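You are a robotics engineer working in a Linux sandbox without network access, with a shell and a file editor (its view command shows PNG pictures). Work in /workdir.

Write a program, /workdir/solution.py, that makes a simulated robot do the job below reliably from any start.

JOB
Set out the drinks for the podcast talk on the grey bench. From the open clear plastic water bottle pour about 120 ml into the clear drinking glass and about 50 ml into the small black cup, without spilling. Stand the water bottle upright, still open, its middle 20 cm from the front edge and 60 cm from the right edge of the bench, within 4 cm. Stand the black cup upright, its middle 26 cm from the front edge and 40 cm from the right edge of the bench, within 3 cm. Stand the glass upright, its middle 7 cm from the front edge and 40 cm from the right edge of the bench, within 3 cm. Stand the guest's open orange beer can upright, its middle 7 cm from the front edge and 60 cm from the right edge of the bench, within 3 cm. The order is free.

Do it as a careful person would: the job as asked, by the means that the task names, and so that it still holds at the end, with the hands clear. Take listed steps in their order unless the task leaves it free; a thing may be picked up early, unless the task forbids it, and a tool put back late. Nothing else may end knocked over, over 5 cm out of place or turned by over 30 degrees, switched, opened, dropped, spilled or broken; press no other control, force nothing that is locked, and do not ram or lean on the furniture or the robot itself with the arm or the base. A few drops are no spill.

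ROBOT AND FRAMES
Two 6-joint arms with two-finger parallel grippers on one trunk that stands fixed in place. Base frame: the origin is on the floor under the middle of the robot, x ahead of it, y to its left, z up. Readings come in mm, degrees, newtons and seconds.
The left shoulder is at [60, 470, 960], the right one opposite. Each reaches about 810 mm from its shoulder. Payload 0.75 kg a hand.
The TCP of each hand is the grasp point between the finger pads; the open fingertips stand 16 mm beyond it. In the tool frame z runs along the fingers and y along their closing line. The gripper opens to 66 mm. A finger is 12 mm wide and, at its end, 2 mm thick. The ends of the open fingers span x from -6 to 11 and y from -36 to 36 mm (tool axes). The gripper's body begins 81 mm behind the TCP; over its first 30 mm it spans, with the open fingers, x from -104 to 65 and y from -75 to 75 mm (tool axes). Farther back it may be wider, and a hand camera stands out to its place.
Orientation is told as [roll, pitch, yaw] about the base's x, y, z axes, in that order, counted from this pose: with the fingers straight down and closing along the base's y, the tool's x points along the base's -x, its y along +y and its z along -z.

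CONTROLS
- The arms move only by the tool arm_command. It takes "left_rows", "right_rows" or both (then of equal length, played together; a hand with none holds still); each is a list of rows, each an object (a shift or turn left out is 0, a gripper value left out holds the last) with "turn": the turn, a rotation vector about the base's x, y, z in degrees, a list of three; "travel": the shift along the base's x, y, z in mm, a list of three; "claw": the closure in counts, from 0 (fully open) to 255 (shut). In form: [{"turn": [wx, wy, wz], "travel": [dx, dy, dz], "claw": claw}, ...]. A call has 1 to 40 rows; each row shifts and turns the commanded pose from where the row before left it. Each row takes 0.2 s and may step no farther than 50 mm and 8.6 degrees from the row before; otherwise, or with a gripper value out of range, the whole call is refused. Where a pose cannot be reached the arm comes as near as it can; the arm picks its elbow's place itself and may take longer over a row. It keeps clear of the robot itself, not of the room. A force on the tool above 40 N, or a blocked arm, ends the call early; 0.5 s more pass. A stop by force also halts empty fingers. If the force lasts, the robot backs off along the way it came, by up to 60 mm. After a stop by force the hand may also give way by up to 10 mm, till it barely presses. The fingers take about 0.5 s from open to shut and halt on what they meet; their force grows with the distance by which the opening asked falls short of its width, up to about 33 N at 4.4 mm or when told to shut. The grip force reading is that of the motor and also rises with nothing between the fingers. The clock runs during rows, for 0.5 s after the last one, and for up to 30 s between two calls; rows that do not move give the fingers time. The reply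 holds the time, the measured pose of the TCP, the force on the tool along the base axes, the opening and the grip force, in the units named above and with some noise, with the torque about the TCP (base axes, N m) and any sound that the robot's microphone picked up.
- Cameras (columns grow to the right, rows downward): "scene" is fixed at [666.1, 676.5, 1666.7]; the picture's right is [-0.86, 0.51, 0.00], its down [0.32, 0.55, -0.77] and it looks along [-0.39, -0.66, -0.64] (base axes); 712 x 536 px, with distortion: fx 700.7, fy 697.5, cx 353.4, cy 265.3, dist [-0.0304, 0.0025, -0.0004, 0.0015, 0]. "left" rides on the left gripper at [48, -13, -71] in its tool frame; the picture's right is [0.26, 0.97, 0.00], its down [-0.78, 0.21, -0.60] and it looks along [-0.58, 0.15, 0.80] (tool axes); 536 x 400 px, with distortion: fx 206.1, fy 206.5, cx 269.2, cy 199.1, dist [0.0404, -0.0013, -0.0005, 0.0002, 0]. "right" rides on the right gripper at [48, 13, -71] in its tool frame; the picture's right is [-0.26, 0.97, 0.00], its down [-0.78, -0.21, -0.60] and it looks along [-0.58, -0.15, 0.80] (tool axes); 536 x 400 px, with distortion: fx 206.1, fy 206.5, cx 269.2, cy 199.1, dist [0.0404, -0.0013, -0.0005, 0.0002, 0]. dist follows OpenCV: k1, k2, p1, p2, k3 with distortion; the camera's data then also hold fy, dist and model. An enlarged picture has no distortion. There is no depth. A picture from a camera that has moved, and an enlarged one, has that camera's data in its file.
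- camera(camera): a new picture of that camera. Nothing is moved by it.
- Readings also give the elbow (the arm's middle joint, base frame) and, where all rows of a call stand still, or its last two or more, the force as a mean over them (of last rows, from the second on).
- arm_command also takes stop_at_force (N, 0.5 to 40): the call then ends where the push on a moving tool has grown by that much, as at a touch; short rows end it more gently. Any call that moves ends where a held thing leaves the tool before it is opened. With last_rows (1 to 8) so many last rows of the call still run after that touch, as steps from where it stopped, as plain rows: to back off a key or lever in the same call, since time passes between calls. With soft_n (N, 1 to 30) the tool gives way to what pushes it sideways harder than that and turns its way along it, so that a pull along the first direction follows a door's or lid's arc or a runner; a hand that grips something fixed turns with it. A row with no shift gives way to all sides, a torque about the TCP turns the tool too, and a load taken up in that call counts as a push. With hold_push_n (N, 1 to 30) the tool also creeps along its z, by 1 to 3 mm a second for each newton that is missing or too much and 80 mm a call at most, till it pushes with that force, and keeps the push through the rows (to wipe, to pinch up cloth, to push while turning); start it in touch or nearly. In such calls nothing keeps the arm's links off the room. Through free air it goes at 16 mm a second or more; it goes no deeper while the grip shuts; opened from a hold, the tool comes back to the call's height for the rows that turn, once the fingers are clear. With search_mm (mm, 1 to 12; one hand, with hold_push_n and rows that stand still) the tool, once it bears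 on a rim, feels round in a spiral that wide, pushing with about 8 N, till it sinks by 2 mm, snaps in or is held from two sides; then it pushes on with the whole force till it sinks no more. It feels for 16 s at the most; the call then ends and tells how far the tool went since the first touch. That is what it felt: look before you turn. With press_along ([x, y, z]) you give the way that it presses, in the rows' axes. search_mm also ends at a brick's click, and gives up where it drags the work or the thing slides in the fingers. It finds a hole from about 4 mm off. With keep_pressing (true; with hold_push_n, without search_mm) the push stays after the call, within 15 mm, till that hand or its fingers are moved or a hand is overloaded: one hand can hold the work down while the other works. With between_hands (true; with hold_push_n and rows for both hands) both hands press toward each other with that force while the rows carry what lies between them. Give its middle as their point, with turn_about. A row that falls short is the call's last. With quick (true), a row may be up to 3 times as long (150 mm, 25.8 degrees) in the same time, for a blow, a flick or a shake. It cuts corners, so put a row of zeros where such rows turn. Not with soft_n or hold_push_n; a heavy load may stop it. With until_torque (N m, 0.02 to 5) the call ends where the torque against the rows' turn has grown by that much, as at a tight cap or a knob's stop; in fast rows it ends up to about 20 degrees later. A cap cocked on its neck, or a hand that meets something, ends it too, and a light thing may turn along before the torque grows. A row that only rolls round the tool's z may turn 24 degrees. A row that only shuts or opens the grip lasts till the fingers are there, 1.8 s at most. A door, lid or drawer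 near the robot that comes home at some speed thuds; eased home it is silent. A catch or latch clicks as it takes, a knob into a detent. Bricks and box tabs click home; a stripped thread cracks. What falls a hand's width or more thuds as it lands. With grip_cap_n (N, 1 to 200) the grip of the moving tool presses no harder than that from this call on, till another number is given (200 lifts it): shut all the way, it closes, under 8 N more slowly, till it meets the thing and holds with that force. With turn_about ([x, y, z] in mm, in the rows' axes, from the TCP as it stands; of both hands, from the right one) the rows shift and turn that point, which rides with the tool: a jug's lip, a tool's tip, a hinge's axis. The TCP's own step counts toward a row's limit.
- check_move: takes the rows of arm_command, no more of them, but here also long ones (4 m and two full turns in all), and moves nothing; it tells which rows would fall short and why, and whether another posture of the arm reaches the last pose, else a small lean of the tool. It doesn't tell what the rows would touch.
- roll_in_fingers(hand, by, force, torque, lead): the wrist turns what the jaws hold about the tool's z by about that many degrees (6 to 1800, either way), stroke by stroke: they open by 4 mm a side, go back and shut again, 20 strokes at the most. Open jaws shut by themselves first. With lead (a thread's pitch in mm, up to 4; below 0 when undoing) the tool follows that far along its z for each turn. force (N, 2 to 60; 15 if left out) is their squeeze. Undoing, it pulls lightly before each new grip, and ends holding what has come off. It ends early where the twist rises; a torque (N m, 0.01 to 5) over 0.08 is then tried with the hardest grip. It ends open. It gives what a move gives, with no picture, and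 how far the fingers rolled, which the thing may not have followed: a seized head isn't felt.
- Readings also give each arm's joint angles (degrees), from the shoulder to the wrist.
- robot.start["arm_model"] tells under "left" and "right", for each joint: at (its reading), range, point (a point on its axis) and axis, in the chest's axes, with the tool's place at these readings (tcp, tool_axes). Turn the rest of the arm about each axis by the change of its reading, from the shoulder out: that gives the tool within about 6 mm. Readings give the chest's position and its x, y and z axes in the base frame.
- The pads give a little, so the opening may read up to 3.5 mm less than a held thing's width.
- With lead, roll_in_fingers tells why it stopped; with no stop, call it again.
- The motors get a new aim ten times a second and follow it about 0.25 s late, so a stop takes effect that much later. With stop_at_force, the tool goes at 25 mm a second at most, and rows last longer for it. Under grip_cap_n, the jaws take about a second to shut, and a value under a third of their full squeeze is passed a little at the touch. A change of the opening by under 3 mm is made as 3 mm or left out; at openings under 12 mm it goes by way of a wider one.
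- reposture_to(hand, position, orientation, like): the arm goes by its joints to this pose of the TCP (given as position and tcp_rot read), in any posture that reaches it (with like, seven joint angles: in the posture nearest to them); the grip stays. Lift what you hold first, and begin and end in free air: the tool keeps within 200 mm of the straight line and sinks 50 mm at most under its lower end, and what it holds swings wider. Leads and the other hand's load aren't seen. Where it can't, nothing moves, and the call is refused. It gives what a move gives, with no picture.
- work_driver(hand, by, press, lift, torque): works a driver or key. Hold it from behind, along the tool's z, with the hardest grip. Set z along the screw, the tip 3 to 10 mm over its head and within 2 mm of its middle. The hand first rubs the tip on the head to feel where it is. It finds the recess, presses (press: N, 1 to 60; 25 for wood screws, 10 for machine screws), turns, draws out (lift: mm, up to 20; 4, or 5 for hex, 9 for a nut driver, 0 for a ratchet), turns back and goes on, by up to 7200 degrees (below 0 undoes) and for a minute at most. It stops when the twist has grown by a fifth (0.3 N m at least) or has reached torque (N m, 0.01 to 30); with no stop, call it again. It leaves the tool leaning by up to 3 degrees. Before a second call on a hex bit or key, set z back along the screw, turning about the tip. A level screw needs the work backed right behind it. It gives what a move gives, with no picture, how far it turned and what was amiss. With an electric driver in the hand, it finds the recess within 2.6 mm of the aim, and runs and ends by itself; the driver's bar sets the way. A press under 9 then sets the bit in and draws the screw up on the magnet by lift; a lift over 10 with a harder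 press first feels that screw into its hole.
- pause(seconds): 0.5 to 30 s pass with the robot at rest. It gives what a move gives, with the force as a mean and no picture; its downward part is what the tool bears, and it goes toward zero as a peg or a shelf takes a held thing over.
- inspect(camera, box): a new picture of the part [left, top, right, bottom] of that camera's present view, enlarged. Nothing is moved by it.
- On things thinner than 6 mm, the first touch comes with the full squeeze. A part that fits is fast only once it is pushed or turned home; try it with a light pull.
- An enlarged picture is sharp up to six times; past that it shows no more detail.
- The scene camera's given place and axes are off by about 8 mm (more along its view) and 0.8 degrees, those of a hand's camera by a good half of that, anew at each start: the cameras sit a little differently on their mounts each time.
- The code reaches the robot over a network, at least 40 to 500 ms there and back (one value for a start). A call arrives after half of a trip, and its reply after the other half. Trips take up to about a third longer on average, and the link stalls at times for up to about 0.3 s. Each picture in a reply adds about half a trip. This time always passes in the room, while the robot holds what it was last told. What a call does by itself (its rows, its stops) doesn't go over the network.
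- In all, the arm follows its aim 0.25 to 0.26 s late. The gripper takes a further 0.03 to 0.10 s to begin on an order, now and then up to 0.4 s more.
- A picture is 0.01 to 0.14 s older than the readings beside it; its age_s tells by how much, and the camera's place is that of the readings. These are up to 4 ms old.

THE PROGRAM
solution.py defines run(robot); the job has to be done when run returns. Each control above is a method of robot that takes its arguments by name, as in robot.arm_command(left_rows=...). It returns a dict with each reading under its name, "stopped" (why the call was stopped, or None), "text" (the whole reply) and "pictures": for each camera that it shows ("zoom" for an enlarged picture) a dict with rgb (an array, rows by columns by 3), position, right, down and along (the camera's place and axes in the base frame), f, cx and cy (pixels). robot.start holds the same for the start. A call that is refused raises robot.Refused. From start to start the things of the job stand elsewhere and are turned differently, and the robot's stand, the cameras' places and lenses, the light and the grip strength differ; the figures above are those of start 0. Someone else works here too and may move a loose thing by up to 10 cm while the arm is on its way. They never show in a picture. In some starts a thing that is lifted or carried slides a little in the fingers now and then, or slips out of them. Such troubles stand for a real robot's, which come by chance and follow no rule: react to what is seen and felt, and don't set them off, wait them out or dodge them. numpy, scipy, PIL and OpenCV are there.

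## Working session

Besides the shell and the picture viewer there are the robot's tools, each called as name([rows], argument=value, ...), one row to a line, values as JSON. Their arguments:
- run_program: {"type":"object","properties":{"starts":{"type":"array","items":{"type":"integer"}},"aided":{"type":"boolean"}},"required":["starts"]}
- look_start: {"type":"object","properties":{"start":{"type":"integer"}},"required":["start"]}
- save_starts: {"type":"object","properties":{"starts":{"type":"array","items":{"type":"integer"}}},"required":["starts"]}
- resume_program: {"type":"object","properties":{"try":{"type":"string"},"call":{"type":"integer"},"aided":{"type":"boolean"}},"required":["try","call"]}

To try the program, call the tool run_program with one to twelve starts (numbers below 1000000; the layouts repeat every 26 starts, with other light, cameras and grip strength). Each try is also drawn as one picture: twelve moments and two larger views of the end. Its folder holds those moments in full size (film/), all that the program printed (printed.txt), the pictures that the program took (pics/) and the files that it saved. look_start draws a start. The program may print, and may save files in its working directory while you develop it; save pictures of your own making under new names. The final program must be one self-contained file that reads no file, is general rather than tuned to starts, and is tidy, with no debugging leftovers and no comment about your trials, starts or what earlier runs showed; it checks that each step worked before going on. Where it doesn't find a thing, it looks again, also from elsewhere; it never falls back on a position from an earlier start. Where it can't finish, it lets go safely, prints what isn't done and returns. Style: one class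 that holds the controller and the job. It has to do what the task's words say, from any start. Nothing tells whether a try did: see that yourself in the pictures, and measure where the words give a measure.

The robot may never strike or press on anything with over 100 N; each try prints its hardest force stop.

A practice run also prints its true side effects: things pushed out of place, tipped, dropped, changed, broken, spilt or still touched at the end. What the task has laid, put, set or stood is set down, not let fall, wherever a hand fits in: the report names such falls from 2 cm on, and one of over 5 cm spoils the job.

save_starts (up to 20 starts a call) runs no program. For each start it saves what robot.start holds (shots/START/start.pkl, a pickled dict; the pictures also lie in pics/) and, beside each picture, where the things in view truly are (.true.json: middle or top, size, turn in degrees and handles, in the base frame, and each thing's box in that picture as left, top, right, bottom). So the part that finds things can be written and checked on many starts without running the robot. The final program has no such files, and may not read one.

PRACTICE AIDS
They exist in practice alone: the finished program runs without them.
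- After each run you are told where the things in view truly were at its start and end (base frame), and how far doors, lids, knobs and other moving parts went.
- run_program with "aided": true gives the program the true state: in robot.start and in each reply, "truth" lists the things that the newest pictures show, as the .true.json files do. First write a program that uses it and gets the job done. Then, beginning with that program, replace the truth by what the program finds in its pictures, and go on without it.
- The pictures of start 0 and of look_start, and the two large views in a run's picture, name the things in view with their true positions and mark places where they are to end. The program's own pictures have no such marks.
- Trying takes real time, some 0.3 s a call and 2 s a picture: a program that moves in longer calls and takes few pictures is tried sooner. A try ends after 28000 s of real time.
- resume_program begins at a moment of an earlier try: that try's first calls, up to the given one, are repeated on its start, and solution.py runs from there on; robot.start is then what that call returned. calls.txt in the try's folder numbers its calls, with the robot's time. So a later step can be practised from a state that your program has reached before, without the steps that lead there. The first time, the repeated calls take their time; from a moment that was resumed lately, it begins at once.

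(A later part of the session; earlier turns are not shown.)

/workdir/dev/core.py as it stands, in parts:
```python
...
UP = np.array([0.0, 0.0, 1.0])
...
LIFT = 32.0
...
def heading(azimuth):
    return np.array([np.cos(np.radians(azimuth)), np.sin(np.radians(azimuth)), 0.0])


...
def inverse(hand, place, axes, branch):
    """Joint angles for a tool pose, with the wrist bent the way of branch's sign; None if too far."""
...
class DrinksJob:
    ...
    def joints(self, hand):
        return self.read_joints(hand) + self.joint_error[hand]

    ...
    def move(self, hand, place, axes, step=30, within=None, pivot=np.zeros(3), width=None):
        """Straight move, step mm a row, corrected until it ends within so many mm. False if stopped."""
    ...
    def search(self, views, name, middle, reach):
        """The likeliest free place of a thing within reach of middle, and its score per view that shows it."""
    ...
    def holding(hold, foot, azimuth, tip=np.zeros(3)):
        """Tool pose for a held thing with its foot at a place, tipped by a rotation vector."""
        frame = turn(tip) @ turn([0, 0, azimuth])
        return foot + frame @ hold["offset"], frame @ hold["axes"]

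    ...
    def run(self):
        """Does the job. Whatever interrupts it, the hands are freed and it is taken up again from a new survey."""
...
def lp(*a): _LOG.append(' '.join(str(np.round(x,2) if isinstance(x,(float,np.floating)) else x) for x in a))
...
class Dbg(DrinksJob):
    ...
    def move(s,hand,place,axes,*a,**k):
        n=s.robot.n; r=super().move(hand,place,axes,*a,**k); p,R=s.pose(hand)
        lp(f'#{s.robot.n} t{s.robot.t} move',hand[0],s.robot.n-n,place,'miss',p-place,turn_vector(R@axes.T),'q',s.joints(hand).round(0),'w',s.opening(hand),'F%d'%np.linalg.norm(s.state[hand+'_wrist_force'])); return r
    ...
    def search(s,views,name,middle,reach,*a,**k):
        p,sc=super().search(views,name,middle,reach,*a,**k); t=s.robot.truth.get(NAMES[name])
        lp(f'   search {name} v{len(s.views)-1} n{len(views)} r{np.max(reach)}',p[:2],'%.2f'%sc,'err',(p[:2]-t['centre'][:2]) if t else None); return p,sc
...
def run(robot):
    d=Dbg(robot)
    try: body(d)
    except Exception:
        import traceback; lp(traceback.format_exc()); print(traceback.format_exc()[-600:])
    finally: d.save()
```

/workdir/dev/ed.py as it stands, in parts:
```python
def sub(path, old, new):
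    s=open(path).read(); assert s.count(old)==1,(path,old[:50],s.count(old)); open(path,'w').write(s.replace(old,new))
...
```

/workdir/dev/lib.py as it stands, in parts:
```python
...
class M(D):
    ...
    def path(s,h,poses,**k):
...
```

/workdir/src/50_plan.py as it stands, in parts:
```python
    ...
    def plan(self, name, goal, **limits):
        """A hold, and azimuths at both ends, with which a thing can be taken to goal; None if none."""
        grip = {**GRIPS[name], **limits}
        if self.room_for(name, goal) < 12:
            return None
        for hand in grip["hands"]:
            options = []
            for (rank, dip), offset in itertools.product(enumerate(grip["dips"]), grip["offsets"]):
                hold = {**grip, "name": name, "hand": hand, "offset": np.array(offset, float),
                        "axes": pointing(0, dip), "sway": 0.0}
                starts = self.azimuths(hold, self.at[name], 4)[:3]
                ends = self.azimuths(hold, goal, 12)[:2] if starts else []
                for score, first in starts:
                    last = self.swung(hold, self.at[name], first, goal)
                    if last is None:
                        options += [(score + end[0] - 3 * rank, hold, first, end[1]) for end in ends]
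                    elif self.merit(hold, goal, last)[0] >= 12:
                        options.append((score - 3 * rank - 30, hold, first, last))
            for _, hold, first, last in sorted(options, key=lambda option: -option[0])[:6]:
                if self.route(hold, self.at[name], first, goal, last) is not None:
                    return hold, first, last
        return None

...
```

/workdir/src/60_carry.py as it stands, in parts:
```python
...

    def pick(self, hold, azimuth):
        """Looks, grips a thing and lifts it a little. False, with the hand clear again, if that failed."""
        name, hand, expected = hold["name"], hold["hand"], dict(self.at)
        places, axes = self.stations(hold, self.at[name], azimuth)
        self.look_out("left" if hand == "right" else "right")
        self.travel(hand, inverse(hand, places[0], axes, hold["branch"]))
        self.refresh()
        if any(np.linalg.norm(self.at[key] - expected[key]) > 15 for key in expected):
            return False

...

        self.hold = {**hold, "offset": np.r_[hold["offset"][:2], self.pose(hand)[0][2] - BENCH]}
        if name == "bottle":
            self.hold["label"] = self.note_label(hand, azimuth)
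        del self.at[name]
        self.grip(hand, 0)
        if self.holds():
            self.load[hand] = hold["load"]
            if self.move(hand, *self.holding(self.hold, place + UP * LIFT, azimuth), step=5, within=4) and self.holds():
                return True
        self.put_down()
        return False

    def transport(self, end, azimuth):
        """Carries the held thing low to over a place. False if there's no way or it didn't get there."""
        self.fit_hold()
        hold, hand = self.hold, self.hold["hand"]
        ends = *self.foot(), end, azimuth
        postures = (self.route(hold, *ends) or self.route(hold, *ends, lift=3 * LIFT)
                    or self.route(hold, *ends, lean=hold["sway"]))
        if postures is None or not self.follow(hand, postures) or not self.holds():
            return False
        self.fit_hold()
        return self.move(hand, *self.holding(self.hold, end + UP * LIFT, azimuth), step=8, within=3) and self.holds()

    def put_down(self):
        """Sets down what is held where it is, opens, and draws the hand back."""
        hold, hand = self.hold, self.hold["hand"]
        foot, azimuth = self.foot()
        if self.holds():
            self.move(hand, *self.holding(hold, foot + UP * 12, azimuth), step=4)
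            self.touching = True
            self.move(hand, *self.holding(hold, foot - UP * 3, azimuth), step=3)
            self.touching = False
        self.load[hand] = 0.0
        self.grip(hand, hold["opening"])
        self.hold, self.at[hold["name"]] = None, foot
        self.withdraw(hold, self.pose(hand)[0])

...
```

```bash
cd /workdir; cat src/70_pour* src/80_job* src/99_run*
```

```text
    # ----------------------------------------------------------------- pouring

    def tipped(self, name, stance, tilt):
        """The bottle's foot, azimuth and tip for a tilt on the way from beside a vessel to over it."""
        azimuth, toward = stance[0], heading(sum(stance))
        tip = np.cross(UP, toward) * tilt
        cosine, sine = max(np.cos(np.radians(tilt)), 0), np.sin(np.radians(tilt))
        height = max(74, THINGS[name]["height"] + 16 + 45 * cosine, LIFT + 212.5 * cosine + 16 * sine)
        lip = self.at[name] + UP * height - toward * np.interp(tilt, [0, 40], [114, -2])
        return lip - turn(tip) @ (UP * 212.5 + toward * 10.8), azimuth, tip

    def stances(self, hold, name):
        """The (azimuth, turn from it to the vessel) from which the bottle can pour into a vessel, best first."""
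        found = []
        for swing, side in itertools.product(range(-30, 36, 5), (80, 75, 70, 65, 85)):
            stance = bearing(self.at[name] - SHOULDER["right"]) + swing, side
            postures, clearances = zip(*(self.carrying(hold, *self.tipped(name, stance, tilt), ignore=[name])
                                         for tilt in range(0, 99, 7)))
            if min(clearances) >= 8 and np.abs(np.diff(postures, axis=0)).max() < 25:
                room = min(*clearances, 20) + 0.5 * min(*map(joint_room, postures), 20)
                found.append((room - 0.1 * abs(swing) - 0.02 * (side - 75) ** 2, stance))
        return [stance for _, stance in sorted(found, reverse=True)]

    def vantage(self, name, stance):
        """A posture from which the left camera sees the water in a vessel, clear of the pouring arm."""
        pouring = [self.carrying(self.hold, *self.tipped(name, stance, tilt))[0] for tilt in range(0, 99, 14)]
        busy = np.vstack([self.balls("right", q) for q in [self.joints("right"), *pouring] if q is not None])
        target, options = self.at[name] + UP * 0.8 * THINGS[name]["height"], []
        for (rank, elevation), distance, aside, roll, branch in itertools.product(
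                enumerate(WATER[name]["elevations"]), range(260, 521, 40),
                (0, -15, 15), (0, -60, 60, -120, 120), (1, -1)):
            ray = heading(bearing(SHOULDER["left"] - target) + aside) + UP * np.tan(np.radians(elevation))
            eye = target + unit(ray) * distance
            q = inverse("left", *self.looking("left", eye, target, roll, 27), branch)
            if joint_room(q) > 10 and q[2] > 35:
                balls, sightline = self.balls("left", q), np.linspace(np.r_[target, 40], np.r_[eye, 10], 12)
                room = min(self.clearance(balls), self.apart(balls, busy) - 30)
                if room > 25 and self.clearance(sightline, [name], KEEP_OUT[1:]) > 0:
                    strain = np.abs(q[3:] - REST[3:]).sum()
                    options.append((min(room, 50) - 10 * rank - distance / 10 - strain / 20, q))
        if not options:
            raise RuntimeError(f"there is no place from which to watch the {name}")
        return max(options, key=lambda option: option[0])[1]

    def water_edge(self, view, name, place):
        """Heights in a vessel, and how strongly the far edge of a water surface shows at each."""
        bore = BORES[name]
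        heights = np.arange(bore[0][0], bore[0][1], 0.25)
        outward = np.array([heading(bearing(place - view["place"]) + angle) for angle in range(-50, 51)])
        wall = place + np.interp(heights, *bore)[:, None, None] * outward + heights[:, None, None] * UP
        tint = np.log(view["image"].astype(np.float32) + 4) @ np.float32(WATER[name]["tint"])
        unrolled = cv2.blur(self.sample(tint, project(view, wall)), (9, 1))
        kernel = np.r_[np.ones(6), 0, -np.ones(6)][:, None] / 6
        steps = cv2.filter2D(unrolled, -1, kernel, borderType=cv2.BORDER_REPLICATE)
        if name == "cup":
            at_rim = wall - place + (view["place"] - wall) * (
                (place[2] + bore[0][1] - wall[..., 2:]) / (view["place"][2] - wall[..., 2:]))
            steps[(np.hypot(at_rim[..., 0], at_rim[..., 1]) > bore[1][1] - 3.5) & (at_rim @ outward[50] < 0)] = np.nan
        steps[(np.isfinite(steps).sum(1) < 30) | (heights > bore[0][1] - 3)] = 0
        return heights, np.nanpercentile(steps, 35, axis=1)

    def tilt(self, stance):
        """How far the held bottle is tipped towards the vessel."""
        axis = self.pose("right")[1] @ self.hold["axes"][2]
        return np.degrees(np.arctan2(axis @ heading(sum(stance)), axis[2]))

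    def tip_to(self, name, stance, tilt):
        """Tips the bottle, easing off towards the end. False if that can't be done, or it was stopped or lost."""
        way = tilt - self.tilt(stance)
        short = np.r_[0, np.cumsum(np.minimum(0.3 + 0.12 * np.arange(60), 3))]
        tilts = tilt - np.sign(way) * short[short <= abs(way)][::-1]
        postures = [self.carrying(self.hold, *self.tipped(name, stance, angle))[0] for angle in tilts]
        return all(q is not None for q in postures) and self.follow("right", postures) and self.holds()

    def gauge(self, name, background, sip):
        """What a vessel holds after a sip, read once its water has come to rest; None if the vessel is gone."""
        had, readings = self.poured[name], []
        for _ in range(5):
            self.state = self.robot.pause(seconds=1.5)
            view, place = self.watch("left", name, 25)
            if place is None:
                return None
            heights, steps = self.water_edge(view, name, place)
            contents = np.array([content(name, height) for height in heights])
            steps = (steps - background) * (contents > had - 15) * (contents < had + 90)
            if steps.max() > WATER[name]["step"]:
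                readings.append(contents[steps.argmax()])
            elif had < 10 and not readings:
                return had
            if len(readings) > 1 and abs(readings[-1] - readings[-2]) < 3:
                return np.mean(readings[-2:])
        return np.median(readings) if readings else had + sip

    def dose(self, name, stance):
        """Pours sip by sip, tipping the bottle back after each, until a vessel has its drink.

        brink is what the bottle retains at the tilt where it begins to drip. Since the water
        is slow to run out, a sip needs more tilt than its volume alone would ask for.
        """
        tilts = np.arange(55.0, 103.0)
        retention = np.array([retained(tilt) for tilt in tilts])
        for tilt in (0, np.interp(-90 - self.brink, -retention, tilts)):
            if not self.tip_to(name, stance, tilt):
                return
            view, place = self.watch("left", name, 25)
            if place is None:
                return
            across = unit(np.cross(UP, place - view["place"]))
            self.at[name] = self.at[name] + across * (across @ (place - self.at[name]))
        background = self.water_edge(view, name, place)[1].clip(0, None) * (self.poured[name] == 0)
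        self.brink += 30
        while name in self.unserved():
            self.fit_hold()
            if not self.sits_well():
                return
            if self.brink < retention[-1] + 5:
                raise RuntimeError("the bottle is empty")
            sip = np.clip(0.6 * (DRINKS[name] - self.poured[name]), 4, WATER[name]["sip"])
            if not self.tip_to(name, stance, np.interp(1.7 * sip - self.brink, -retention, tilts)):
                return
            self.state = self.robot.pause(seconds=1.5)
            tilt = self.tilt(stance)
            if not self.tip_to(name, stance, tilt - 3.5):
                return
            poured = self.gauge(name, background, sip)
            if poured is None:
                return
            self.brink = retained(tilt) + 0.7 * max(poured - self.poured[name], 0)
            self.poured[name] = poured

    def pour(self, name):
        """Takes the held bottle to a vessel, pours, and rights it again. False if that was cut short."""
        hold = self.hold
        ways = [(self.tipped(name, stance, 0)[0] - UP * LIFT, stance) for stance in self.stances(hold, name)[:8]]
        if not ways:
            return False
        beside, stance = next((way for way in ways if self.route(hold, *self.foot(), way[0], way[1][0])), ways[0])
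        if not self.transport(beside, stance[0]) or not self.sits_well():
            return False
        self.travel("left", self.vantage(name, stance))
        try:
            self.dose(name, stance)
        finally:
            if self.holds() and not self.tip_to(name, stance, 0):
                swayed, self.hold = self.hold, hold
                self.tip_to(name, stance, 0)
                self.hold = swayed
        self.look_out("left")
        if name in self.unserved():
            self.refresh()
        return name not in self.unserved() and self.holds()

    def unserved(self):
        return [name for name in DRINKS if self.poured[name] < DRINKS[name] - WATER[name]["short"]]

    def serve(self):
        """One attempt at fetching the bottle, pouring what is still wanted and standing it on its place."""
        goal = self.goal("bottle")
        for _ in range(5):
            plan = self.pouring_plan("bottle", goal)
            if plan:
                break
            move = self.next_move(["bottle"], self.pouring_plan) or self.next_move(["bottle"], self.plan)
            if move is None:
                break
            self.carry(*move)
        if plan is None:
            raise RuntimeError("there is no clear way to fetch the bottle")
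        hold, first, last = plan
        if self.pick(hold, first):
            for name in self.unserved():
                if not self.pour(name):
                    break
            if self.holds():
                self.transport(goal, last)
            self.put_down()
        self.look_round()

    # ----------------------------------------------------------------- the job

    def work(self):
        """Places the empty vessels, pours into them where they stand, and then places bottle and can."""
        self.survey()
        self.look_round()
        for _ in range(5):
            if self.unserved():
                self.arrange(["cup", "glass"])
                self.serve()
        self.arrange(["bottle"])
        self.arrange(list(THINGS))

    def let_go(self):
        """Sets down whatever is held, and lifts both hands clear and open."""
        try:
            if self.hold is not None:
                self.put_down()
            for hand in SHOULDER if self.corner is not None else ():
                self.look_out(hand)
                self.grip(hand, 66)
        except (RuntimeError, self.robot.Refused) as trouble:
            print(f"While letting go: {trouble}.")

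    def undone(self):
        """What is still to do, in words."""
        astray = [name for name in THINGS if name not in self.at or self.misplaced([name])]
        return ([f"the {name} has {self.poured[name]:.0f} of its {DRINKS[name]:.0f} ml" for name in self.unserved()]
                + [f"the {name} isn't on its place" for name in astray])

    def run(self):
        """Does the job. Whatever interrupts it, the hands are freed and it is taken up again from a new survey."""
        for _ in range(4):
            try:
                self.work()
                break
            except Exception as trouble:
                print(f"Interrupted: {trouble}.")
                self.let_go()
            if self.hold is not None:
                break
        if self.undone():
            print(f"Not done: {'; '.join(self.undone())}.")
        else:
            print(f"Done: {self.poured['glass']:.0f} ml in the glass, {self.poured['cup']:.0f} ml in the cup.")


def run(robot):
    DrinksJob(robot).run()
```

```bash
cd /workdir; cat dev/dbg.py dev/e20.py dev/x.sh dev/final.sh dev/tq.py; grep -n "SEND" runs/051_start5042/log.txt | tail -30; ls runs/051_start5042
```

```text
import pickle
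np.set_printoptions(suppress=True,linewidth=200,precision=1)
_LOG=[]
def lp(*a): _LOG.append(' '.join(str(np.round(x,2) if isinstance(x,(float,np.floating)) else x) for x in a))
NAMES={'bottle':'water bottle','glass':'glass','cup':'mixing cup','can':'open beer can'}
CAL={10:dict(right=[5.6,1.8,-2,-.5,0,.2,-.4,-.1,.5,1.7,-1.4,1.5],left=[-3.3,.8,-5.2,.3,.3,0,1.1,-.2,0,-2.9,-.7,.5]),
     4:dict(right=[-.9,-.6,2.5,.1,-.1,-.2,.6,-.1,-.2,-1.8,-1.6,-1.5],left=[-1.9,-2.3,7,.4,-.2,.2,0,-.3,.3,-.2,.7,2.8])}
class Spy:
    def __init__(s,r): s.r=r; s.truth={}; s.n=0; s.Refused=r.Refused; s.start=r.start; s.take(r.start)
    def take(s,x):
        for t in x.get('truth') or []: s.truth[t['name']]=t
        if 'time_s' in x: s.t=x['time_s']
        return x
    def __getattr__(s,k):
        def f(**a):
            s.n+=1; x=s.take(getattr(s.r,k)(**a))
            if x.get('stopped'): lp('STOPPED',s.n,x['stopped'])
            for l in x['text'].split('\n'):
                if any(w in l for w in('sound','reach','short','slip','left the','heard')): lp('TEXT',s.n,l[:200])
            return x
        return f
class Dbg(DrinksJob):
    def __init__(s,robot):
        super().__init__(Spy(robot)); s.views=[]; s.tag=''
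    def restore(s,run):
        c=pickle.load(open(f'/workdir/runs/{run}/cal.pkl','rb')); s.joint_error,s.mount_error=c['je'],c['me']; s.corner=c.get('corner'); s.at=c.get('at',{})
        s.robot.start=dict(s.robot.start,pictures={c:s.robot.camera(camera=c)['pictures'][c] for c in('left','right','scene')})
        for h in SHOULDER: s.command[h]=s.read_joints(h)
    def cal(s,k):
        for h in SHOULDER: s.mount_error[h]=np.array(CAL[k][h][:6],float); s.joint_error[h]=np.array(CAL[k][h][6:],float)
    def photograph(s,camera,box=None):
        v=super().photograph(camera,box); v['tag']=s.tag; v['box']=box; v['call']=s.robot.n; v['truth']=dict(s.robot.truth); v['t']=s.robot.t
        v['tool']={h:s.pose(h) for h in SHOULDER}; v['width']={h:s.opening(h) for h in SHOULDER}; s.views.append(v)
        for o in s.views[:-(30 if s.tag=='survey' and len(s.views)<20 else 4)]:
            for k in [k for k in o if not isinstance(k,str) or k=='colours']: del o[k]
        return v
    def move(s,hand,place,axes,*a,**k):
        n=s.robot.n; r=super().move(hand,place,axes,*a,**k); p,R=s.pose(hand)
        lp(f'#{s.robot.n} t{s.robot.t} move',hand[0],s.robot.n-n,place,'miss',p-place,turn_vector(R@axes.T),'q',s.joints(hand).round(0),'w',s.opening(hand),'F%d'%np.linalg.norm(s.state[hand+'_wrist_force'])); return r
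    def grip(s,hand,width):
        r=super().grip(hand,width); lp(f'#{s.robot.n} grip',hand[0],width,'->',s.opening(hand),s.state[hand+'_grip_force'],s.pose(hand)[0]); return r
    def search(s,views,name,middle,reach,*a,**k):
        p,sc=super().search(views,name,middle,reach,*a,**k); t=s.robot.truth.get(NAMES[name])
        lp(f'   search {name} v{len(s.views)-1} n{len(views)} r{np.max(reach)}',p[:2],'%.2f'%sc,'err',(p[:2]-t['centre'][:2]) if t else None); return p,sc
    def find_bench(s,views):
        c=super().find_bench(views); t=s.robot.truth.get('face towel'); lp('bench',c,np.array(t['centre'][:2])-[231,174] if t else None); return c
    def calibrate(s,views):
        k=super().calibrate(views); lp('calib',k,s.joint_error,s.mount_error); return k
    def pick(s,hold,az):
        s.tag='pick '+hold['name']; lp('PICK',hold['name'],hold['offset'],'dip',np.degrees(np.arcsin(-hold['axes'][2,2])),'az',az); r=super().pick(hold,az); lp('PICKED',r); s.tr(hold['name']); s.tag='after '+hold['name']; return r
    def transport(s,end,az):
        r=super().transport(end,az); lp('TRANSPORTED',r,end); s.tr(s.hold['name']); return r
    def route(s,*a,**k):
        r=super().route(*a,**k)
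        if k: lp('ROUTE',k,r is not None)
        return r
    def others_moved(s,n):
        r=super().others_moved(n)
        if r: lp('TEXT others moved',n)
        return r
    def put_down(s):
        n=s.hold['name']; super().put_down(); lp('PUT',n,s.at[n]); s.tr(n)
    def reposture(s,hand,q):
        super().reposture(hand,q); lp(f'#{s.robot.n} t{s.robot.t} repost',hand[0],q.round(0),'miss',s.joints(hand)-q)
    def note_label(s,h,az):
        t=s.tag; s.tag='label'; r=super().note_label(h,az); s.tag=t; T=s.robot.truth.get(NAMES['bottle']); lp('LABEL v',len(s.views)-1,r[1][0]-s.at['bottle'],'off',(s.pose(h)[0]-r[1][0])@r[2][0],'err',r[1][0]+UP*106-T['centre'] if T else None); return r
    def fit_hold(s):
        if 'label' not in s.hold: return
        t=s.tag; s.tag='fit'; super().fit_hold(); s.tag=t; h=s.hold; p,R=s.pose(h['hand']); F=R@h['axes'].T; T=s.robot.truth.get(NAMES[h['name']]); H=THINGS[h['name']]['height']
        lp('   fit','v',len(s.views)-1,'off',h['offset'],'lean',turn_vector(h['axes']@pointing(0,10).T),'mid err',(p+F@(UP*H/2-h['offset'])-T['centre']) if T else None,'tilt %.1f'%np.degrees(np.arccos(F[2,2])),T and T['tilt'])
    def tip_to(s,name,st,t):
        r=super().tip_to(name,st,t); p,R=s.pose('right'); F=R@s.hold['axes'].T; lip=p+F@(UP*212.5-s.hold['offset']); lip=lip+turn(s.tipped(name,st,t)[2])@heading(sum(st))*10.8-s.at[name]
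        lp(f'#{s.robot.n} t{s.robot.t} tip',name,'%.1f -> %.1f'%(t,s.tilt(st)),r,'lip',np.array([lip@heading(sum(st)),lip@heading(sum(st)+90),lip[2]]),'poured %.0f'%s.poured[name],'R %.0f brink %.0f'%(retained(s.tilt(st)),s.brink),'w',s.opening('right')); return r
    def water_edge(s,v,n,p):
        h,S=super().water_edge(v,n,p); k=S.argmax(); v['vessel']=(n,p); lp('   water v',len(s.views)-1,'h %.2f step %.3f second %.3f ml %.0f'%(h[k],S[k],S[np.abs(h-h[k])>3].max(),content(n,h[k]))); return h,S
    def watch(s,h,n,l):
        t=s.tag; s.tag=f'watch{l} '+n; r=super().watch(h,n,l); s.tag=t
        T=s.robot.truth.get(NAMES[n]); lp('WATCH' if l<22 else '   watch',l,n,'v',len(s.views)-1,None if r[1] is None else r[1]-s.at[n],'err',r[1]-np.r_[T['centre'][:2],BENCH] if T and r[1] is not None else None)
        return r
    def vantage(s,n,st):
        q=super().vantage(n,st); lp('POUR',n,'stance',np.array(st),'swing %.0f'%(st[0]-bearing(s.at[n]-SHOULDER['right'])),'vantage',q); return q
    def txy(s,n): return np.r_[s.robot.truth[NAMES[n]]['centre'][:2],BENCH]
    def tr(s,n):
        t=s.robot.truth.get(NAMES[n])
        if t: lp('   truth',n,t['centre'],'tilt',t['tilt'],'yaw',t['yaw'],t['foot_top_z'])
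    def save(s):
        pickle.dump([{k:x for k,x in v.items() if isinstance(k,str) and k!='colours'} for v in s.views],open('views.pkl','wb')); open('log.txt','w').write('\n'.join(_LOG)+'\n')
        pickle.dump(dict(je=s.joint_error,me=s.mount_error,corner=s.corner,at=s.at,hold=s.hold and {k:v for k,v in s.hold.items() if k!='label'},poured=s.poured),open('cal.pkl','wb'))
def run(robot):
    d=Dbg(robot)
    try: body(d)
    except Exception:
        import traceback; lp(traceback.format_exc()); print(traceback.format_exc()[-600:])
    finally: d.save()
class Enough(BaseException): pass
_send=Dbg.send
def send(s,hand,commands,width=None):
    q0=s.joints(hand); c0=s.command[hand]+s.joint_error[hand]; r=_send(s,hand,commands,width)
    if s.hold and s.hold['name']=='bottle':
        lp('   SEND',len(commands),'from',q0.round(2).tolist(),'lag0',(c0-q0).round(2).tolist(),'cmd',(commands[-1]+s.joint_error[hand]-q0).round(2).tolist(),'got',(s.joints(hand)-q0).round(2).tolist(),'F',s.state[hand+'_wrist_force'],'fr',s.friction[hand][:,1:3].round(2).tolist())
    return r
Dbg.send=send
_lr=Dbg.look_round
def look_round(s):
    if sum(l.startswith('STOPPED') for l in _LOG)>=2 or s.poured['glass']: raise Enough()
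    _lr(s)
Dbg.look_round=look_round
def dose(s,*a): raise Enough()
Dbg.dose=dose
def body(d):
    d.tag='survey'
    try: d.run()
    except Enough: pass
#!/bin/sh
# experiment build: src parts (without the tail) + dbg + dev/$1.py
cd /workdir; cat $(ls src/*.py | grep -v 99_) dev/dbg.py > dev/core.py; cat dev/core.py dev/$1.py > solution.py; python3 -m py_compile solution.py
#!/bin/sh
cd /workdir; cat $(ls src/*.py | grep -v 99_) dev/dbg.py > dev/core.py; cat src/*.py | cat -s > /tmp/f.py
python3 - <<'P'
import re
s=''.join(open(f).read() for f in sorted(__import__('glob').glob('/workdir/src/*.py')))
s=re.sub(r'\n\n\n+(    )',r'\n\n\1',s); open('/workdir/solution.py','w').write(s)
P
python3 -m py_compile solution.py && md5sum solution.py && wc -l solution.py
"""offline planner test on real (n<26) or random layouts, with one thing pushed aside"""
import sys,time,os; sys.path.insert(0,'/workdir/dev')
from tc import *
from tp import world
class Off(DrinksJob):
    out=''
    def look_round(s): pass
    def look_out(s,*a): pass
    def refresh(s): pass
    def survey(s): pass
    def sits_well(s): return True
    def travel(s,*a): pass
    def dose(s,n,st): s.poured[n]=DRINKS[n]
    def holds(s): return True
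    def joints(s,h): return s.carrying(s.hold,s.f+UP*LIFT,s.a)[0]
    def tip_to(s,*a): return True
    def foot(s): return s.f,s.a
    def pick(s,h,a):
        n=h['name']; s.hold=h; s.f,s.a=s.at.pop(n),a
        s.out+='| %s %s d%d s%+d %d q%d'%(n[:3],h['hand'][0],round(np.degrees(np.arcsin(-h['axes'][2,2]))),np.sign(h['offset'][1]),round(a-bearing(s.f-SHOULDER[h['hand']])),s.carrying(h,s.f+UP*LIFT,a)[0][2])
        if s.poured.get(n): s.out+=' FULL'
        return True
    def transport(s,e,a):
        r=s.route(s.hold,s.f,s.a,e,a)
        if r is None: s.out+=' HIGH'; r=s.route(s.hold,s.f,s.a,e,a,3*LIFT)
        if r is None: s.out+=' NOROUTE'; return False
        s.f,s.a=e,a; s.qm=min(q[2] for q in r); return True
    def vantage(s,n,st):
        q=super().vantage(n,st); p,R=forward('left',q); eye=p+R@CAMERA_PLACE['left']-s.at[n]-UP*.8*THINGS[n]['height']
        s.out+=' [%s %d/%d v%d/%d]'%(n[0],round(st[0]-bearing(s.at[n]-SHOULDER['right'])),st[1],np.linalg.norm(eye),round(np.degrees(np.arcsin(unit(eye)[2])))); return q
    def put_down(s):
        n=s.hold['name']; s.out+=' >%s%d q%d '%('' if np.linalg.norm(s.f-s.goal(n))<1 else str((s.f-s.corner)[:2].astype(int)),round(s.a-bearing(s.f-SHOULDER[s.hold['hand']])),s.qm); s.at[n]=s.f+np.r_[s.rng.uniform(-8,8,2),0]; s.hold=None
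BOX={'bottle':(515,625,-65,55),'glass':(435,625,-200,-85),'cup':(315,480,-220,-20),'can':(325,475,95,305)}
OFF=[(0,0)]*4+[(0,-50),(0,-100),(0,-100),(0,-150),(-50,-50),(-50,-50),(-50,-100),(50,-50),(100,-100)]
def make(s):
    rng=np.random.default_rng(s+1000*int(os.environ.get('SEED',0))); J=Off(R0()); J.rng=rng
    if s<26:
        W=world(s); J.corner=W.corner; J.at={n:p+np.r_[rng.uniform(-5,5,2),0] for n,p in W.at.items()}
    else:
        o=OFF[rng.integers(len(OFF))]; J.corner=np.array([290+o[0],-600+o[1],BENCH])
        while True:
            J.at={n:np.array([rng.uniform(*b[:2])+o[0],rng.uniform(*b[2:])+o[1],BENCH]) for n,b in BOX.items()}
            if min(np.linalg.norm(a-b) for a,b in itertools.combinations(J.at.values(),2))>100: break
    if os.environ.get('PUSH'):
        while True:
            n=list(BOX)[rng.integers(4)]; p=J.at[n]+heading(rng.uniform(0,360))*rng.uniform(40,100); r=p-J.corner
            if 40<r[0]<395 and r[1]>365 and not(r[0]>235 and r[1]>780) and min(np.linalg.norm(p-q) for k,q in J.at.items() if k!=n)>100: J.at[n]=p; J.out+='push '+n; break
    return J
if __name__=='__main__':
    for s in eval(sys.argv[1]):
        J=make(s); t=time.time(); start={n:(p-J.corner)[:2].astype(int).tolist() for n,p in J.at.items()}
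        try: J.work()
        except RuntimeError as e: J.out+=' FAIL %s %s'%(e,start)
        print(s,J.corner[:2],J.out,'%.0fs'%(time.time()-t),flush=True)
202:   SEND 3 from [40.27, 46.3, 60.08, -75.52, -20.86, 70.64] lag0 [0.03, -0.51, 0.4, 1.04, -0.41, -0.71] cmd [0.03, -0.51, 0.4, 1.04, -0.41, -0.71] got [-0.08, 0.09, 0.15, 0.67, -0.28, -0.57] F [-1.9, -1.7, 4.9] fr [[-0.37, 0.22], [-0.46, 0.22]]
204:   SEND 7 from [40.19, 46.39, 60.22, -74.85, -21.14, 70.07] lag0 [0.11, -0.6, 0.26, 0.37, -0.14, -0.14] cmd [-0.03, -6.38, -3.94, -11.03, 1.12, 12.05] got [-0.1, -0.13, -2.54, -10.55, 0.57, 11.27] F [12.7, 10.6, -21.6] fr [[-0.37, 0.22], [-0.46, 0.22]]
207:   SEND 5 from [40.09, 46.27, 57.68, -85.4, -20.57, 81.34] lag0 [0.07, -6.25, -1.4, -0.48, 0.54, 0.78] cmd [0.18, -6.85, -0.61, -0.94, 0.9, 1.33] got [-0.04, -0.04, -0.01, -1.66, 0.57, 1.32] F [5.5, 5.1, -6.1] fr [[-0.97, 0.28], [-0.46, 0.22]]
211:   SEND 2 from [40.05, 46.22, 57.67, -87.06, -20.0, 82.66] lag0 [-0.06, -2.88, -0.71, 0.42, -0.18, 0.11] cmd [-0.28, -5.8, 2.2, 9.94, -1.53, -9.38] got [-0.14, -0.07, 2.09, 8.35, -1.15, -8.48] F [5.0, 3.6, -8.6] fr [[-0.97, 0.28], [-0.46, 0.22]]
213:   SEND 2 from [39.91, 46.15, 59.76, -78.71, -21.15, 74.17] lag0 [-0.05, -2.87, -0.69, 0.2, -0.3, 0.31] cmd [-0.03, -0.79, 1.15, 6.82, -0.44, -6.49] got [0.0, 0.09, 0.88, 5.09, -0.03, -5.18] F [3.3, 2.9, 1.9] fr [[-0.97, 0.28], [-0.46, 0.22]]
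215:   SEND 3 from [39.91, 46.24, 60.63, -73.61, -21.18, 68.99] lag0 [-0.04, -0.88, 0.27, 1.72, -0.41, -1.31] cmd [-0.04, -0.88, 0.27, 1.72, -0.41, -1.31] got [0.01, -0.0, -0.05, -0.13, 0.01, 0.22] F [-0.9, -1.1, 1.0] fr [[-0.97, 0.28], [-0.46, 0.22]]
cal.pkl
calls.txt
film
film.png
log.txt
pics
printed.txt
solution.py
views.pkl
```

```bash
cd /workdir; cp -r src /tmp/src_bak7; cat dev/ed.py; python3 - <<'P'
import re
p='src/60_carry.py'; s=open(p).read()
s=s.replace('''    def pick(self, hold, azimuth):
''','''    def shift(self, foot, azimuth, step, within=None):
        """Moves the held thing's foot a short way. False if stopped.

        The shoulder of a stretched arm sticks under a load, so such an arm lifts from its
        elbow alone, which leaves the thing a little farther out.
        """
        hand, bend = self.hold["hand"], self.hold["bend"]
        place, axes = self.holding(self.hold, foot, azimuth)
        now = self.joints(hand)
        q = inverse(hand, place, axes, now[4])
        while q is not None and q[2] < bend and q[1] < now[1]:
            place = place + 0.5 * heading(q[0])
            q = inverse(hand, place, axes, now[4])
        return self.move(hand, place, axes, step, within if now[2] >= bend else None)

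    def pick(self, hold, azimuth):
''')
s=s.replace('''self.move(hand, *self.holding(self.hold, place + UP * LIFT, azimuth), step=5, within=4)''','''self.shift(place + UP * LIFT, azimuth, step=5, within=4)''')
s=s.replace('''self.move(hand, *self.holding(self.hold, end + UP * LIFT, azimuth), step=8, within=3)''','''self.shift(end + UP * LIFT, azimuth, step=8, within=3)''')
s=s.replace('''self.move(hand, *self.holding(hold, foot + UP * 12, azimuth), step=4)''','''self.shift(foot + UP * 12, azimuth, step=4)''')
s=s.replace('''self.move(hand, *self.holding(hold, foot - UP * 3, azimuth), step=3)''','''self.shift(foot - UP * 3, azimuth, step=3)''')
open(p,'w').write(s)
P
diff /tmp/src_bak7/60_carry.py src/60_carry.py; grep -h "move r\|move l" runs/04[2-6]*/log.txt | awk '{print}' | python3 -c "
import sys,re
print(len(sys.stdin.readlines()))"; grep -h -A12 "^PICK bottle" runs/04[2-6]*/log.txt | grep -h "PICK" | head -3
```

```text
def sub(path, old, new):
    s=open(path).read(); assert s.count(old)==1,(path,old[:50],s.count(old)); open(path,'w').write(s.replace(old,new))
def between(path, start, end, new):
    s=open(path).read(); a=s.index(start); b=s.index(end,a) if end else len(s); open(path,'w').write(s[:a]+new+s[b:])
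43a44,58
>     def shift(self, foot, azimuth, step, within=None):
>         """Moves the held thing's foot a short way. False if stopped.
> 
>         The shoulder of a stretched arm sticks under a load, so such an arm lifts from its
>         elbow alone, which leaves the thing a little farther out.
>         """
>         hand, bend = self.hold["hand"], self.hold["bend"]
>         place, axes = self.holding(self.hold, foot, azimuth)
>         now = self.joints(hand)
>         q = inverse(hand, place, axes, now[4])
>         while q is not None and q[2] < bend and q[1] < now[1]:
>             place = place + 0.5 * heading(q[0])
>             q = inverse(hand, place, axes, now[4])
>         return self.move(hand, place, axes, step, within if now[2] >= bend else None)
> 
74c89
<             if self.move(hand, *self.holding(self.hold, place + UP * LIFT, azimuth), step=5, within=4) and self.holds():
---
>             if self.shift(place + UP * LIFT, azimuth, step=5, within=4) and self.holds():
89c104
<         return self.move(hand, *self.holding(self.hold, end + UP * LIFT, azimuth), step=8, within=3) and self.holds()
---
>         return self.shift(end + UP * LIFT, azimuth, step=8, within=3) and self.holds()
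96c111
<             self.move(hand, *self.holding(hold, foot + UP * 12, azimuth), step=4)
---
>             self.shift(foot + UP * 12, azimuth, step=4)
98c113
<             self.move(hand, *self.holding(hold, foot - UP * 3, azimuth), step=3)
---
>             self.shift(foot - UP * 3, azimuth, step=3)
1008
PICK bottle [ 3.  0. 90.] dip 10.0 az 28.31
PICK bottle [ 3.  0. 90.] dip 10.0 az 27.58
PICK bottle [ 3.  0. 90.] dip 10.0 az 24.04
```

```bash
cd /workdir; python3 - <<'P'
import glob,re
# q3 and force at the loaded moves, for each thing
for f in sorted(glob.glob('runs/0[34]*/log.txt')):
    L=open(f).read().split('\n'); out=[]
    for i,l in enumerate(L):
        if l.startswith('PICKED True') or l.startswith('TRANSPORTED True'):
            m=[x for x in L[max(0,i-3):i] if ' move ' in x]
            if not m: continue
            q=re.search(r'q \[(.*?)\]',m[-1]).group(1).split(); F=m[-1].split()[-1]; n=m[-1].split()[4]
            nm=[x for x in L[:i] if x.startswith('PICK ')][-1].split()[1]
            q2,q3=float(q[1]),float(q[2])
            if q3<{'bottle':85,'can':62,'glass':58,'cup':58}[nm]: out.append(f"{nm[:3]}{l[0]} {q2:.0f}/{q3:.0f} n{n} {F}")
    if out: print(f[5:-8],' | '.join(out))
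P
```

```text
033_start50 botP 46/59 n1 F28 | botP 42/62 n1 F11 | botT 44/58 n1 F28
033_start56 glaP 31/57 n1 F28 | botP 39/70 n1 F22 | botP 30/83 n1 F14
033_start67 canT 36/57 n1 F5
034_start26 botP 44/59 n1 F13 | botT 44/59 n1 F4
034_start29 botP 30/84 n1 F13
036_start59 botP 34/76 n1 F14
037_start59 botP 34/75 n1 F14
037_start61 botT 36/73 n1 F10 | canT 39/53 n2 F26
037_start71 botP 41/63 n1 F13 | botT 40/66 n1 F29
043_start153 botP 35/75 n1 F13 | botT 36/75 n1 F26
043_start155 botP 38/69 n1 F12 | botT 38/70 n1 F27
044_start1022 botP 35/80 n1 F14
045_start1022 botP 33/78 n1 F13 | botT 34/76 n1 F10
045_start153 glaP 30/57 n1 F13 | botP 35/74 n1 F12 | botT 36/73 n1 F3 | botT 26/83 n1 F19
046_start1022 botP 33/78 n1 F13 | botT 33/73 n1 F24
046_start2010 botP 33/78 n1 F13 | botT 34/76 n1 F6
046_start2017 canT 37/57 n1 F21
047_start3023 botP 34/76 n1 F13 | botT 35/76 n1 F26
```

```bash
cd /workdir; python3 - <<'P'
import sys; sys.path.insert(0,'dev')
from ed import *
sub('src/50_plan.py','''                    if last is None:
                        options += [(score + end[0] - 3 * rank, hold, first, end[1]) for end in ends]
''','''                    if last is None:
                        # A margin, so that the choice stands if the thing is found a little farther off.
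                        free = {**hold, "bend": hold["bend"] - 6}
                        options += [(score + end[0] - 3 * rank, free, first, end[1]) for end in ends]
''')
P
cat > dev/e21.py <<'P'
class Enough(BaseException): pass
_send=Dbg.send
def send(s,hand,commands,width=None):
    q0=s.joints(hand); c0=s.command[hand]+s.joint_error[hand]; r=_send(s,hand,commands,width)
    if s.hold and q0[2]<s.hold['bend']+12:
        lp('   SEND',len(commands),'from',q0[1:3].round(2).tolist(),'cmd',(commands[-1]+s.joint_error[hand]-q0)[1:3].round(2).tolist(),'got',(s.joints(hand)-q0)[1:3].round(2).tolist(),'F',s.state[hand+'_wrist_force'])
    return r
Dbg.send=send
_lr=Dbg.look_round
def look_round(s):
    if sum(l.startswith('STOPPED') for l in _LOG)>=3 or s.poured['glass']: raise Enough()
    _lr(s)
Dbg.look_round=look_round
def dose(s,*a): raise Enough()
Dbg.dose=dose
def body(d):
    d.tag='survey'
    try: d.run()
    except Enough: pass
P
sh dev/x.sh e21; python3 dev/tq.py 'range(26)' | grep -i "bot" | awk '{print}' | cut -c1-260
```

```text
0 [ 290. -600.] | cup r d60 s-1 0 q82 >0 q79 | gla r d60 s+1 0 q65 >0 q65 | bot r d10 s+0 -15 q55 >-55 q55 | bot r d10 s+0 -15 q91 [g 35/70 v259/20] [c -10/70 v259/42] >-15 q82 | can l d45 s+0 0 q134 >0 q90  6s
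1 [ 290. -700.] | gla r d60 s-1 0 q63 >0 q63 | cup r d60 s+1 0 q116 >0 q89 | bot r d10 s+0 -15 q88 [g 30/70 v259/20] [c 20/75 v379/42] >-15 q94 | can l d45 s+0 0 q102 >0 q62  6s
2 [ 240. -700.] | gla r d60 s-1 0 q90 >0 q90 | cup r d60 s+1 -10 q126 >0 q101 | bot r d10 s+0 -15 q109 [g 25/70 v259/20] [c 30/70 v339/42] >-15 q105 | can l d45 s+0 0 q84 >0 q70  6s
3 [ 290. -700.] | cup r d60 s+1 0 q105 >0 q90 | gla r d60 s-1 0 q59 >0 q59 | bot r d10 s+0 -15 q84 [g 30/70 v259/20] [c 20/75 v419/42] >-15 q95 | can l d45 s+0 0 q84 >0 q62  4s
4 [ 290. -600.] | cup r d60 s-1 0 q105 >[150 490]0 q89 | gla r d60 s-1 0 q57 >0 q57 | cup r d60 s+1 -50 q66 >0 q66 | bot l d10 s+0 15 q67 >46 q67 | bot r d10 s+0 -15 q89 [g 35/70 v259/20] [c -10/70 v259/42] >-15 q82 | can l d45 s+0 0 q122 >0 q90  7s
5 [ 290. -600.] | cup r d60 s-1 0 q104 >[150 490]0 q89 | gla r d60 s-1 0 q63 >0 q63 | cup r d60 s+1 -40 q74 >0 q74 | bot r d10 s+0 -25 q87 [g 35/70 v259/20] [c -10/70 v259/42] >-15 q82 | can l d45 s+0 0 q131 >0 q90  8s
6 [ 240. -650.] | gla r d60 s-1 0 q78 >0 q78 | cup r d60 s-1 40 q102 >0 q97 | bot r d10 s+0 -15 q91 [g 30/70 v259/20] [c 15/75 v259/42] >-15 q97 | can l d45 s+0 0 q117 >0 q84  6s
7 [ 340. -650.] | cup r d60 s-1 0 q107 >[150 490]0 q87 | gla r d60 s-1 0 q62 >0 q62 | cup r d60 s+1 -10 q84 >0 q71 | bot r d10 s+0 -15 q73 >-41 q73 | bot r d10 s+0 -15 q90 [g 35/70 v259/20] [c -10/70 v339/42] >-15 q82 | can l d45 s+0 0 q122 >0 q69  7s
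8 [ 290. -600.] | cup r d60 s-1 0 q104 >20 q72 | gla r d60 s-1 0 q95 >0 q95 | bot r d3 s+0 15 q79 >-15 q79 | bot r d10 s+0 -15 q92 [g 35/70 v259/20] [c -10/70 v259/42] >-15 q84 | can l d45 s+0 0 q117 >0 q90  7s
9 [ 390. -700.] | cup r d60 s-1 0 q94 >[150 490]0 q83 | gla r d60 s-1 0 q52 >0 q52 | cup r d60 s+1 -30 q74 >0 q59 | bot r d10 s+0 -15 q86 [g 35/70 v259/20] [c 35/75 v419/39] >-15 q37 | can l d35 s+0 20 q100 >0 q53  8s
10 [ 290. -600.] | cup r d60 s-1 0 q103 >[150 490]0 q89 | gla r d50 s-1 0 q60 >0 q60 | cup r d60 s+1 -40 q73 >0 q70 | bot r d10 s+0 25 q67 >47 q67 | bot r d10 s+0 -15 q88 [g 35/70 v259/20] [c -10/70 v259/42] >-15 q82 | can l d45 s+0 0 q108 >0 q90  9s
11 [ 240. -650.] | cup r d60 s-1 0 q115 >0 q97 | gla r d60 s-1 0 q91 >0 q91 | bot r d10 s+0 -15 q105 [g 30/70 v259/20] [c -10/70 v259/42] >-15 q102 | can l d45 s+0 0 q119 >0 q84  7s
12 [ 290. -700.] | gla r d60 s+1 0 q63 >0 q63 | cup r d60 s-1 40 q98 >0 q90 | bot r d10 s+0 -15 q95 [g 30/70 v259/20] [c 35/70 v379/42] >-15 q91 | can l d45 s+0 0 q103 >0 q62  5s
13 [ 240. -650.] | cup r d60 s-1 -10 q107 >0 q97 | gla r d60 s-1 0 q100 >0 q100 | bot r d10 s+0 -15 q95 [g 30/70 v259/20] [c -10/70 v259/42] >-15 q101 | can l d45 s+0 0 q133 >0 q84  6s
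14 [ 240. -650.] | cup r d60 s-1 0 q118 >0 q97 | gla r d60 s-1 0 q65 >0 q65 | bot r d10 s+0 -15 q94 [g 30/70 v259/20] [c 15/75 v259/42] >-15 q99 | can l d45 s+0 0 q115 >0 q84  6s
15 [ 290. -750.] | cup r d60 s-1 0 q122 >[150 490]0 q110 | gla r d60 s-1 0 q82 >0 q82 | cup r d60 s+1 -30 q102 >0 q94 | bot r d10 s+0 -25 q106 [g 30/70 v259/20] [c 35/70 v499/42] >-15 q92 | can l d35 s+0 10 q97 >0 q57  7s
16 [ 240. -650.] | gla r d60 s-1 0 q102 >0 q102 | cup r d60 s+1 -30 q108 >0 q96 | bot r d10 s+0 -25 q101 [g 30/70 v259/20] [c -15/70 v259/42] >-15 q100 | can l d45 s+0 0 q125 >0 q84  6s
17 [ 290. -650.] | cup r d60 s-1 0 q110 >0 q85 | gla r d60 s-1 0 q64 >0 q64 | bot r d10 s+0 -15 q87 [g 30/70 v259/20] [c -10/70 v299/42] >-15 q90 | can l d45 s+0 0 q106 >0 q77  5s
18 [ 240. -650.] | cup r d60 s-1 0 q119 >0 q97 | gla r d60 s-1 -30 q63 >0 q63 | bot r d10 s+0 -15 q87 [g 30/70 v259/20] [c -15/70 v259/42] >-15 q100 | can l d45 s+0 0 q129 >0 q84  5s
19 [ 340. -650.] | cup r d60 s-1 0 q115 >[ 60 535]0 q97 | gla r d60 s-1 0 q76 >0 q76 | cup r d60 s+1 0 q96 >0 q68 | bot r d10 s+0 -25 q61 >-51 q61 | bot r d10 s+0 -15 q89 [g 35/70 v259/20] [c -10/70 v339/42] >-15 q81 | can l d45 s+0 0 q109 >0 q69  9s
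20 [ 240. -650.] | cup r d60 s-1 0 q122 >[ 60 535]0 q111 | gla r d60 s-1 0 q84 >0 q84 | cup r d60 s+1 0 q111 >0 q93 | bot r d10 s+0 -15 q98 [g 30/70 v259/20] [c 15/75 v259/42] >-15 q99 | can l d45 s+0 0 q120 >0 q84  8s
21 [ 240. -650.] | cup r d60 s-1 0 q127 >0 q97 | gla r d60 s-1 0 q71 >0 q71 | bot r d10 s+0 -15 q101 [g 30/70 v259/20] [c -15/70 v259/42] >-15 q100 | can l d45 s+0 0 q127 >0 q84  5s
22 [ 240. -700.] | gla r d60 s-1 0 q98 >0 q98 | cup r d60 s-1 0 q117 >0 q100 | bot r d10 s+0 -15 q92 [g 25/70 v259/20] [c 30/70 v339/42] >-15 q105 | can l d45 s+0 0 q103 >0 q70  7s
23 [ 290. -600.] | cup r d60 s-1 0 q119 >0 q79 | gla r d60 s-1 0 q55 >0 q55 | bot r d10 s+0 -15 q75 >-39 q75 | bot r d10 s+0 -15 q92 [g 35/70 v259/20] [c -10/70 v259/42] >-15 q82 | can l d45 s+0 0 q125 >0 q90  6s
24 [ 290. -600.] | gla r d60 s-1 0 q65 >0 q65 | cup r d60 s+1 -50 q84 >0 q69 | bot r d10 s+0 15 q56 >54 q56 | bot r d10 s+0 -25 q86 [g 35/70 v259/20] [c -10/70 v259/42] >-15 q79 | can l d45 s+0 0 q109 >0 q90  6s
25 [ 290. -600.] | gla r d60 s-1 0 q66 >0 q66 | cup r d60 s+1 0 q99 >0 q75 | bot r d10 s+0 15 q71 >43 q71 | bot r d10 s+0 -15 q90 [g 35/70 v259/20] [c -10/70 v299/42] >-15 q84 | can l d45 s+0 0 q99 >0 q90  6s
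```

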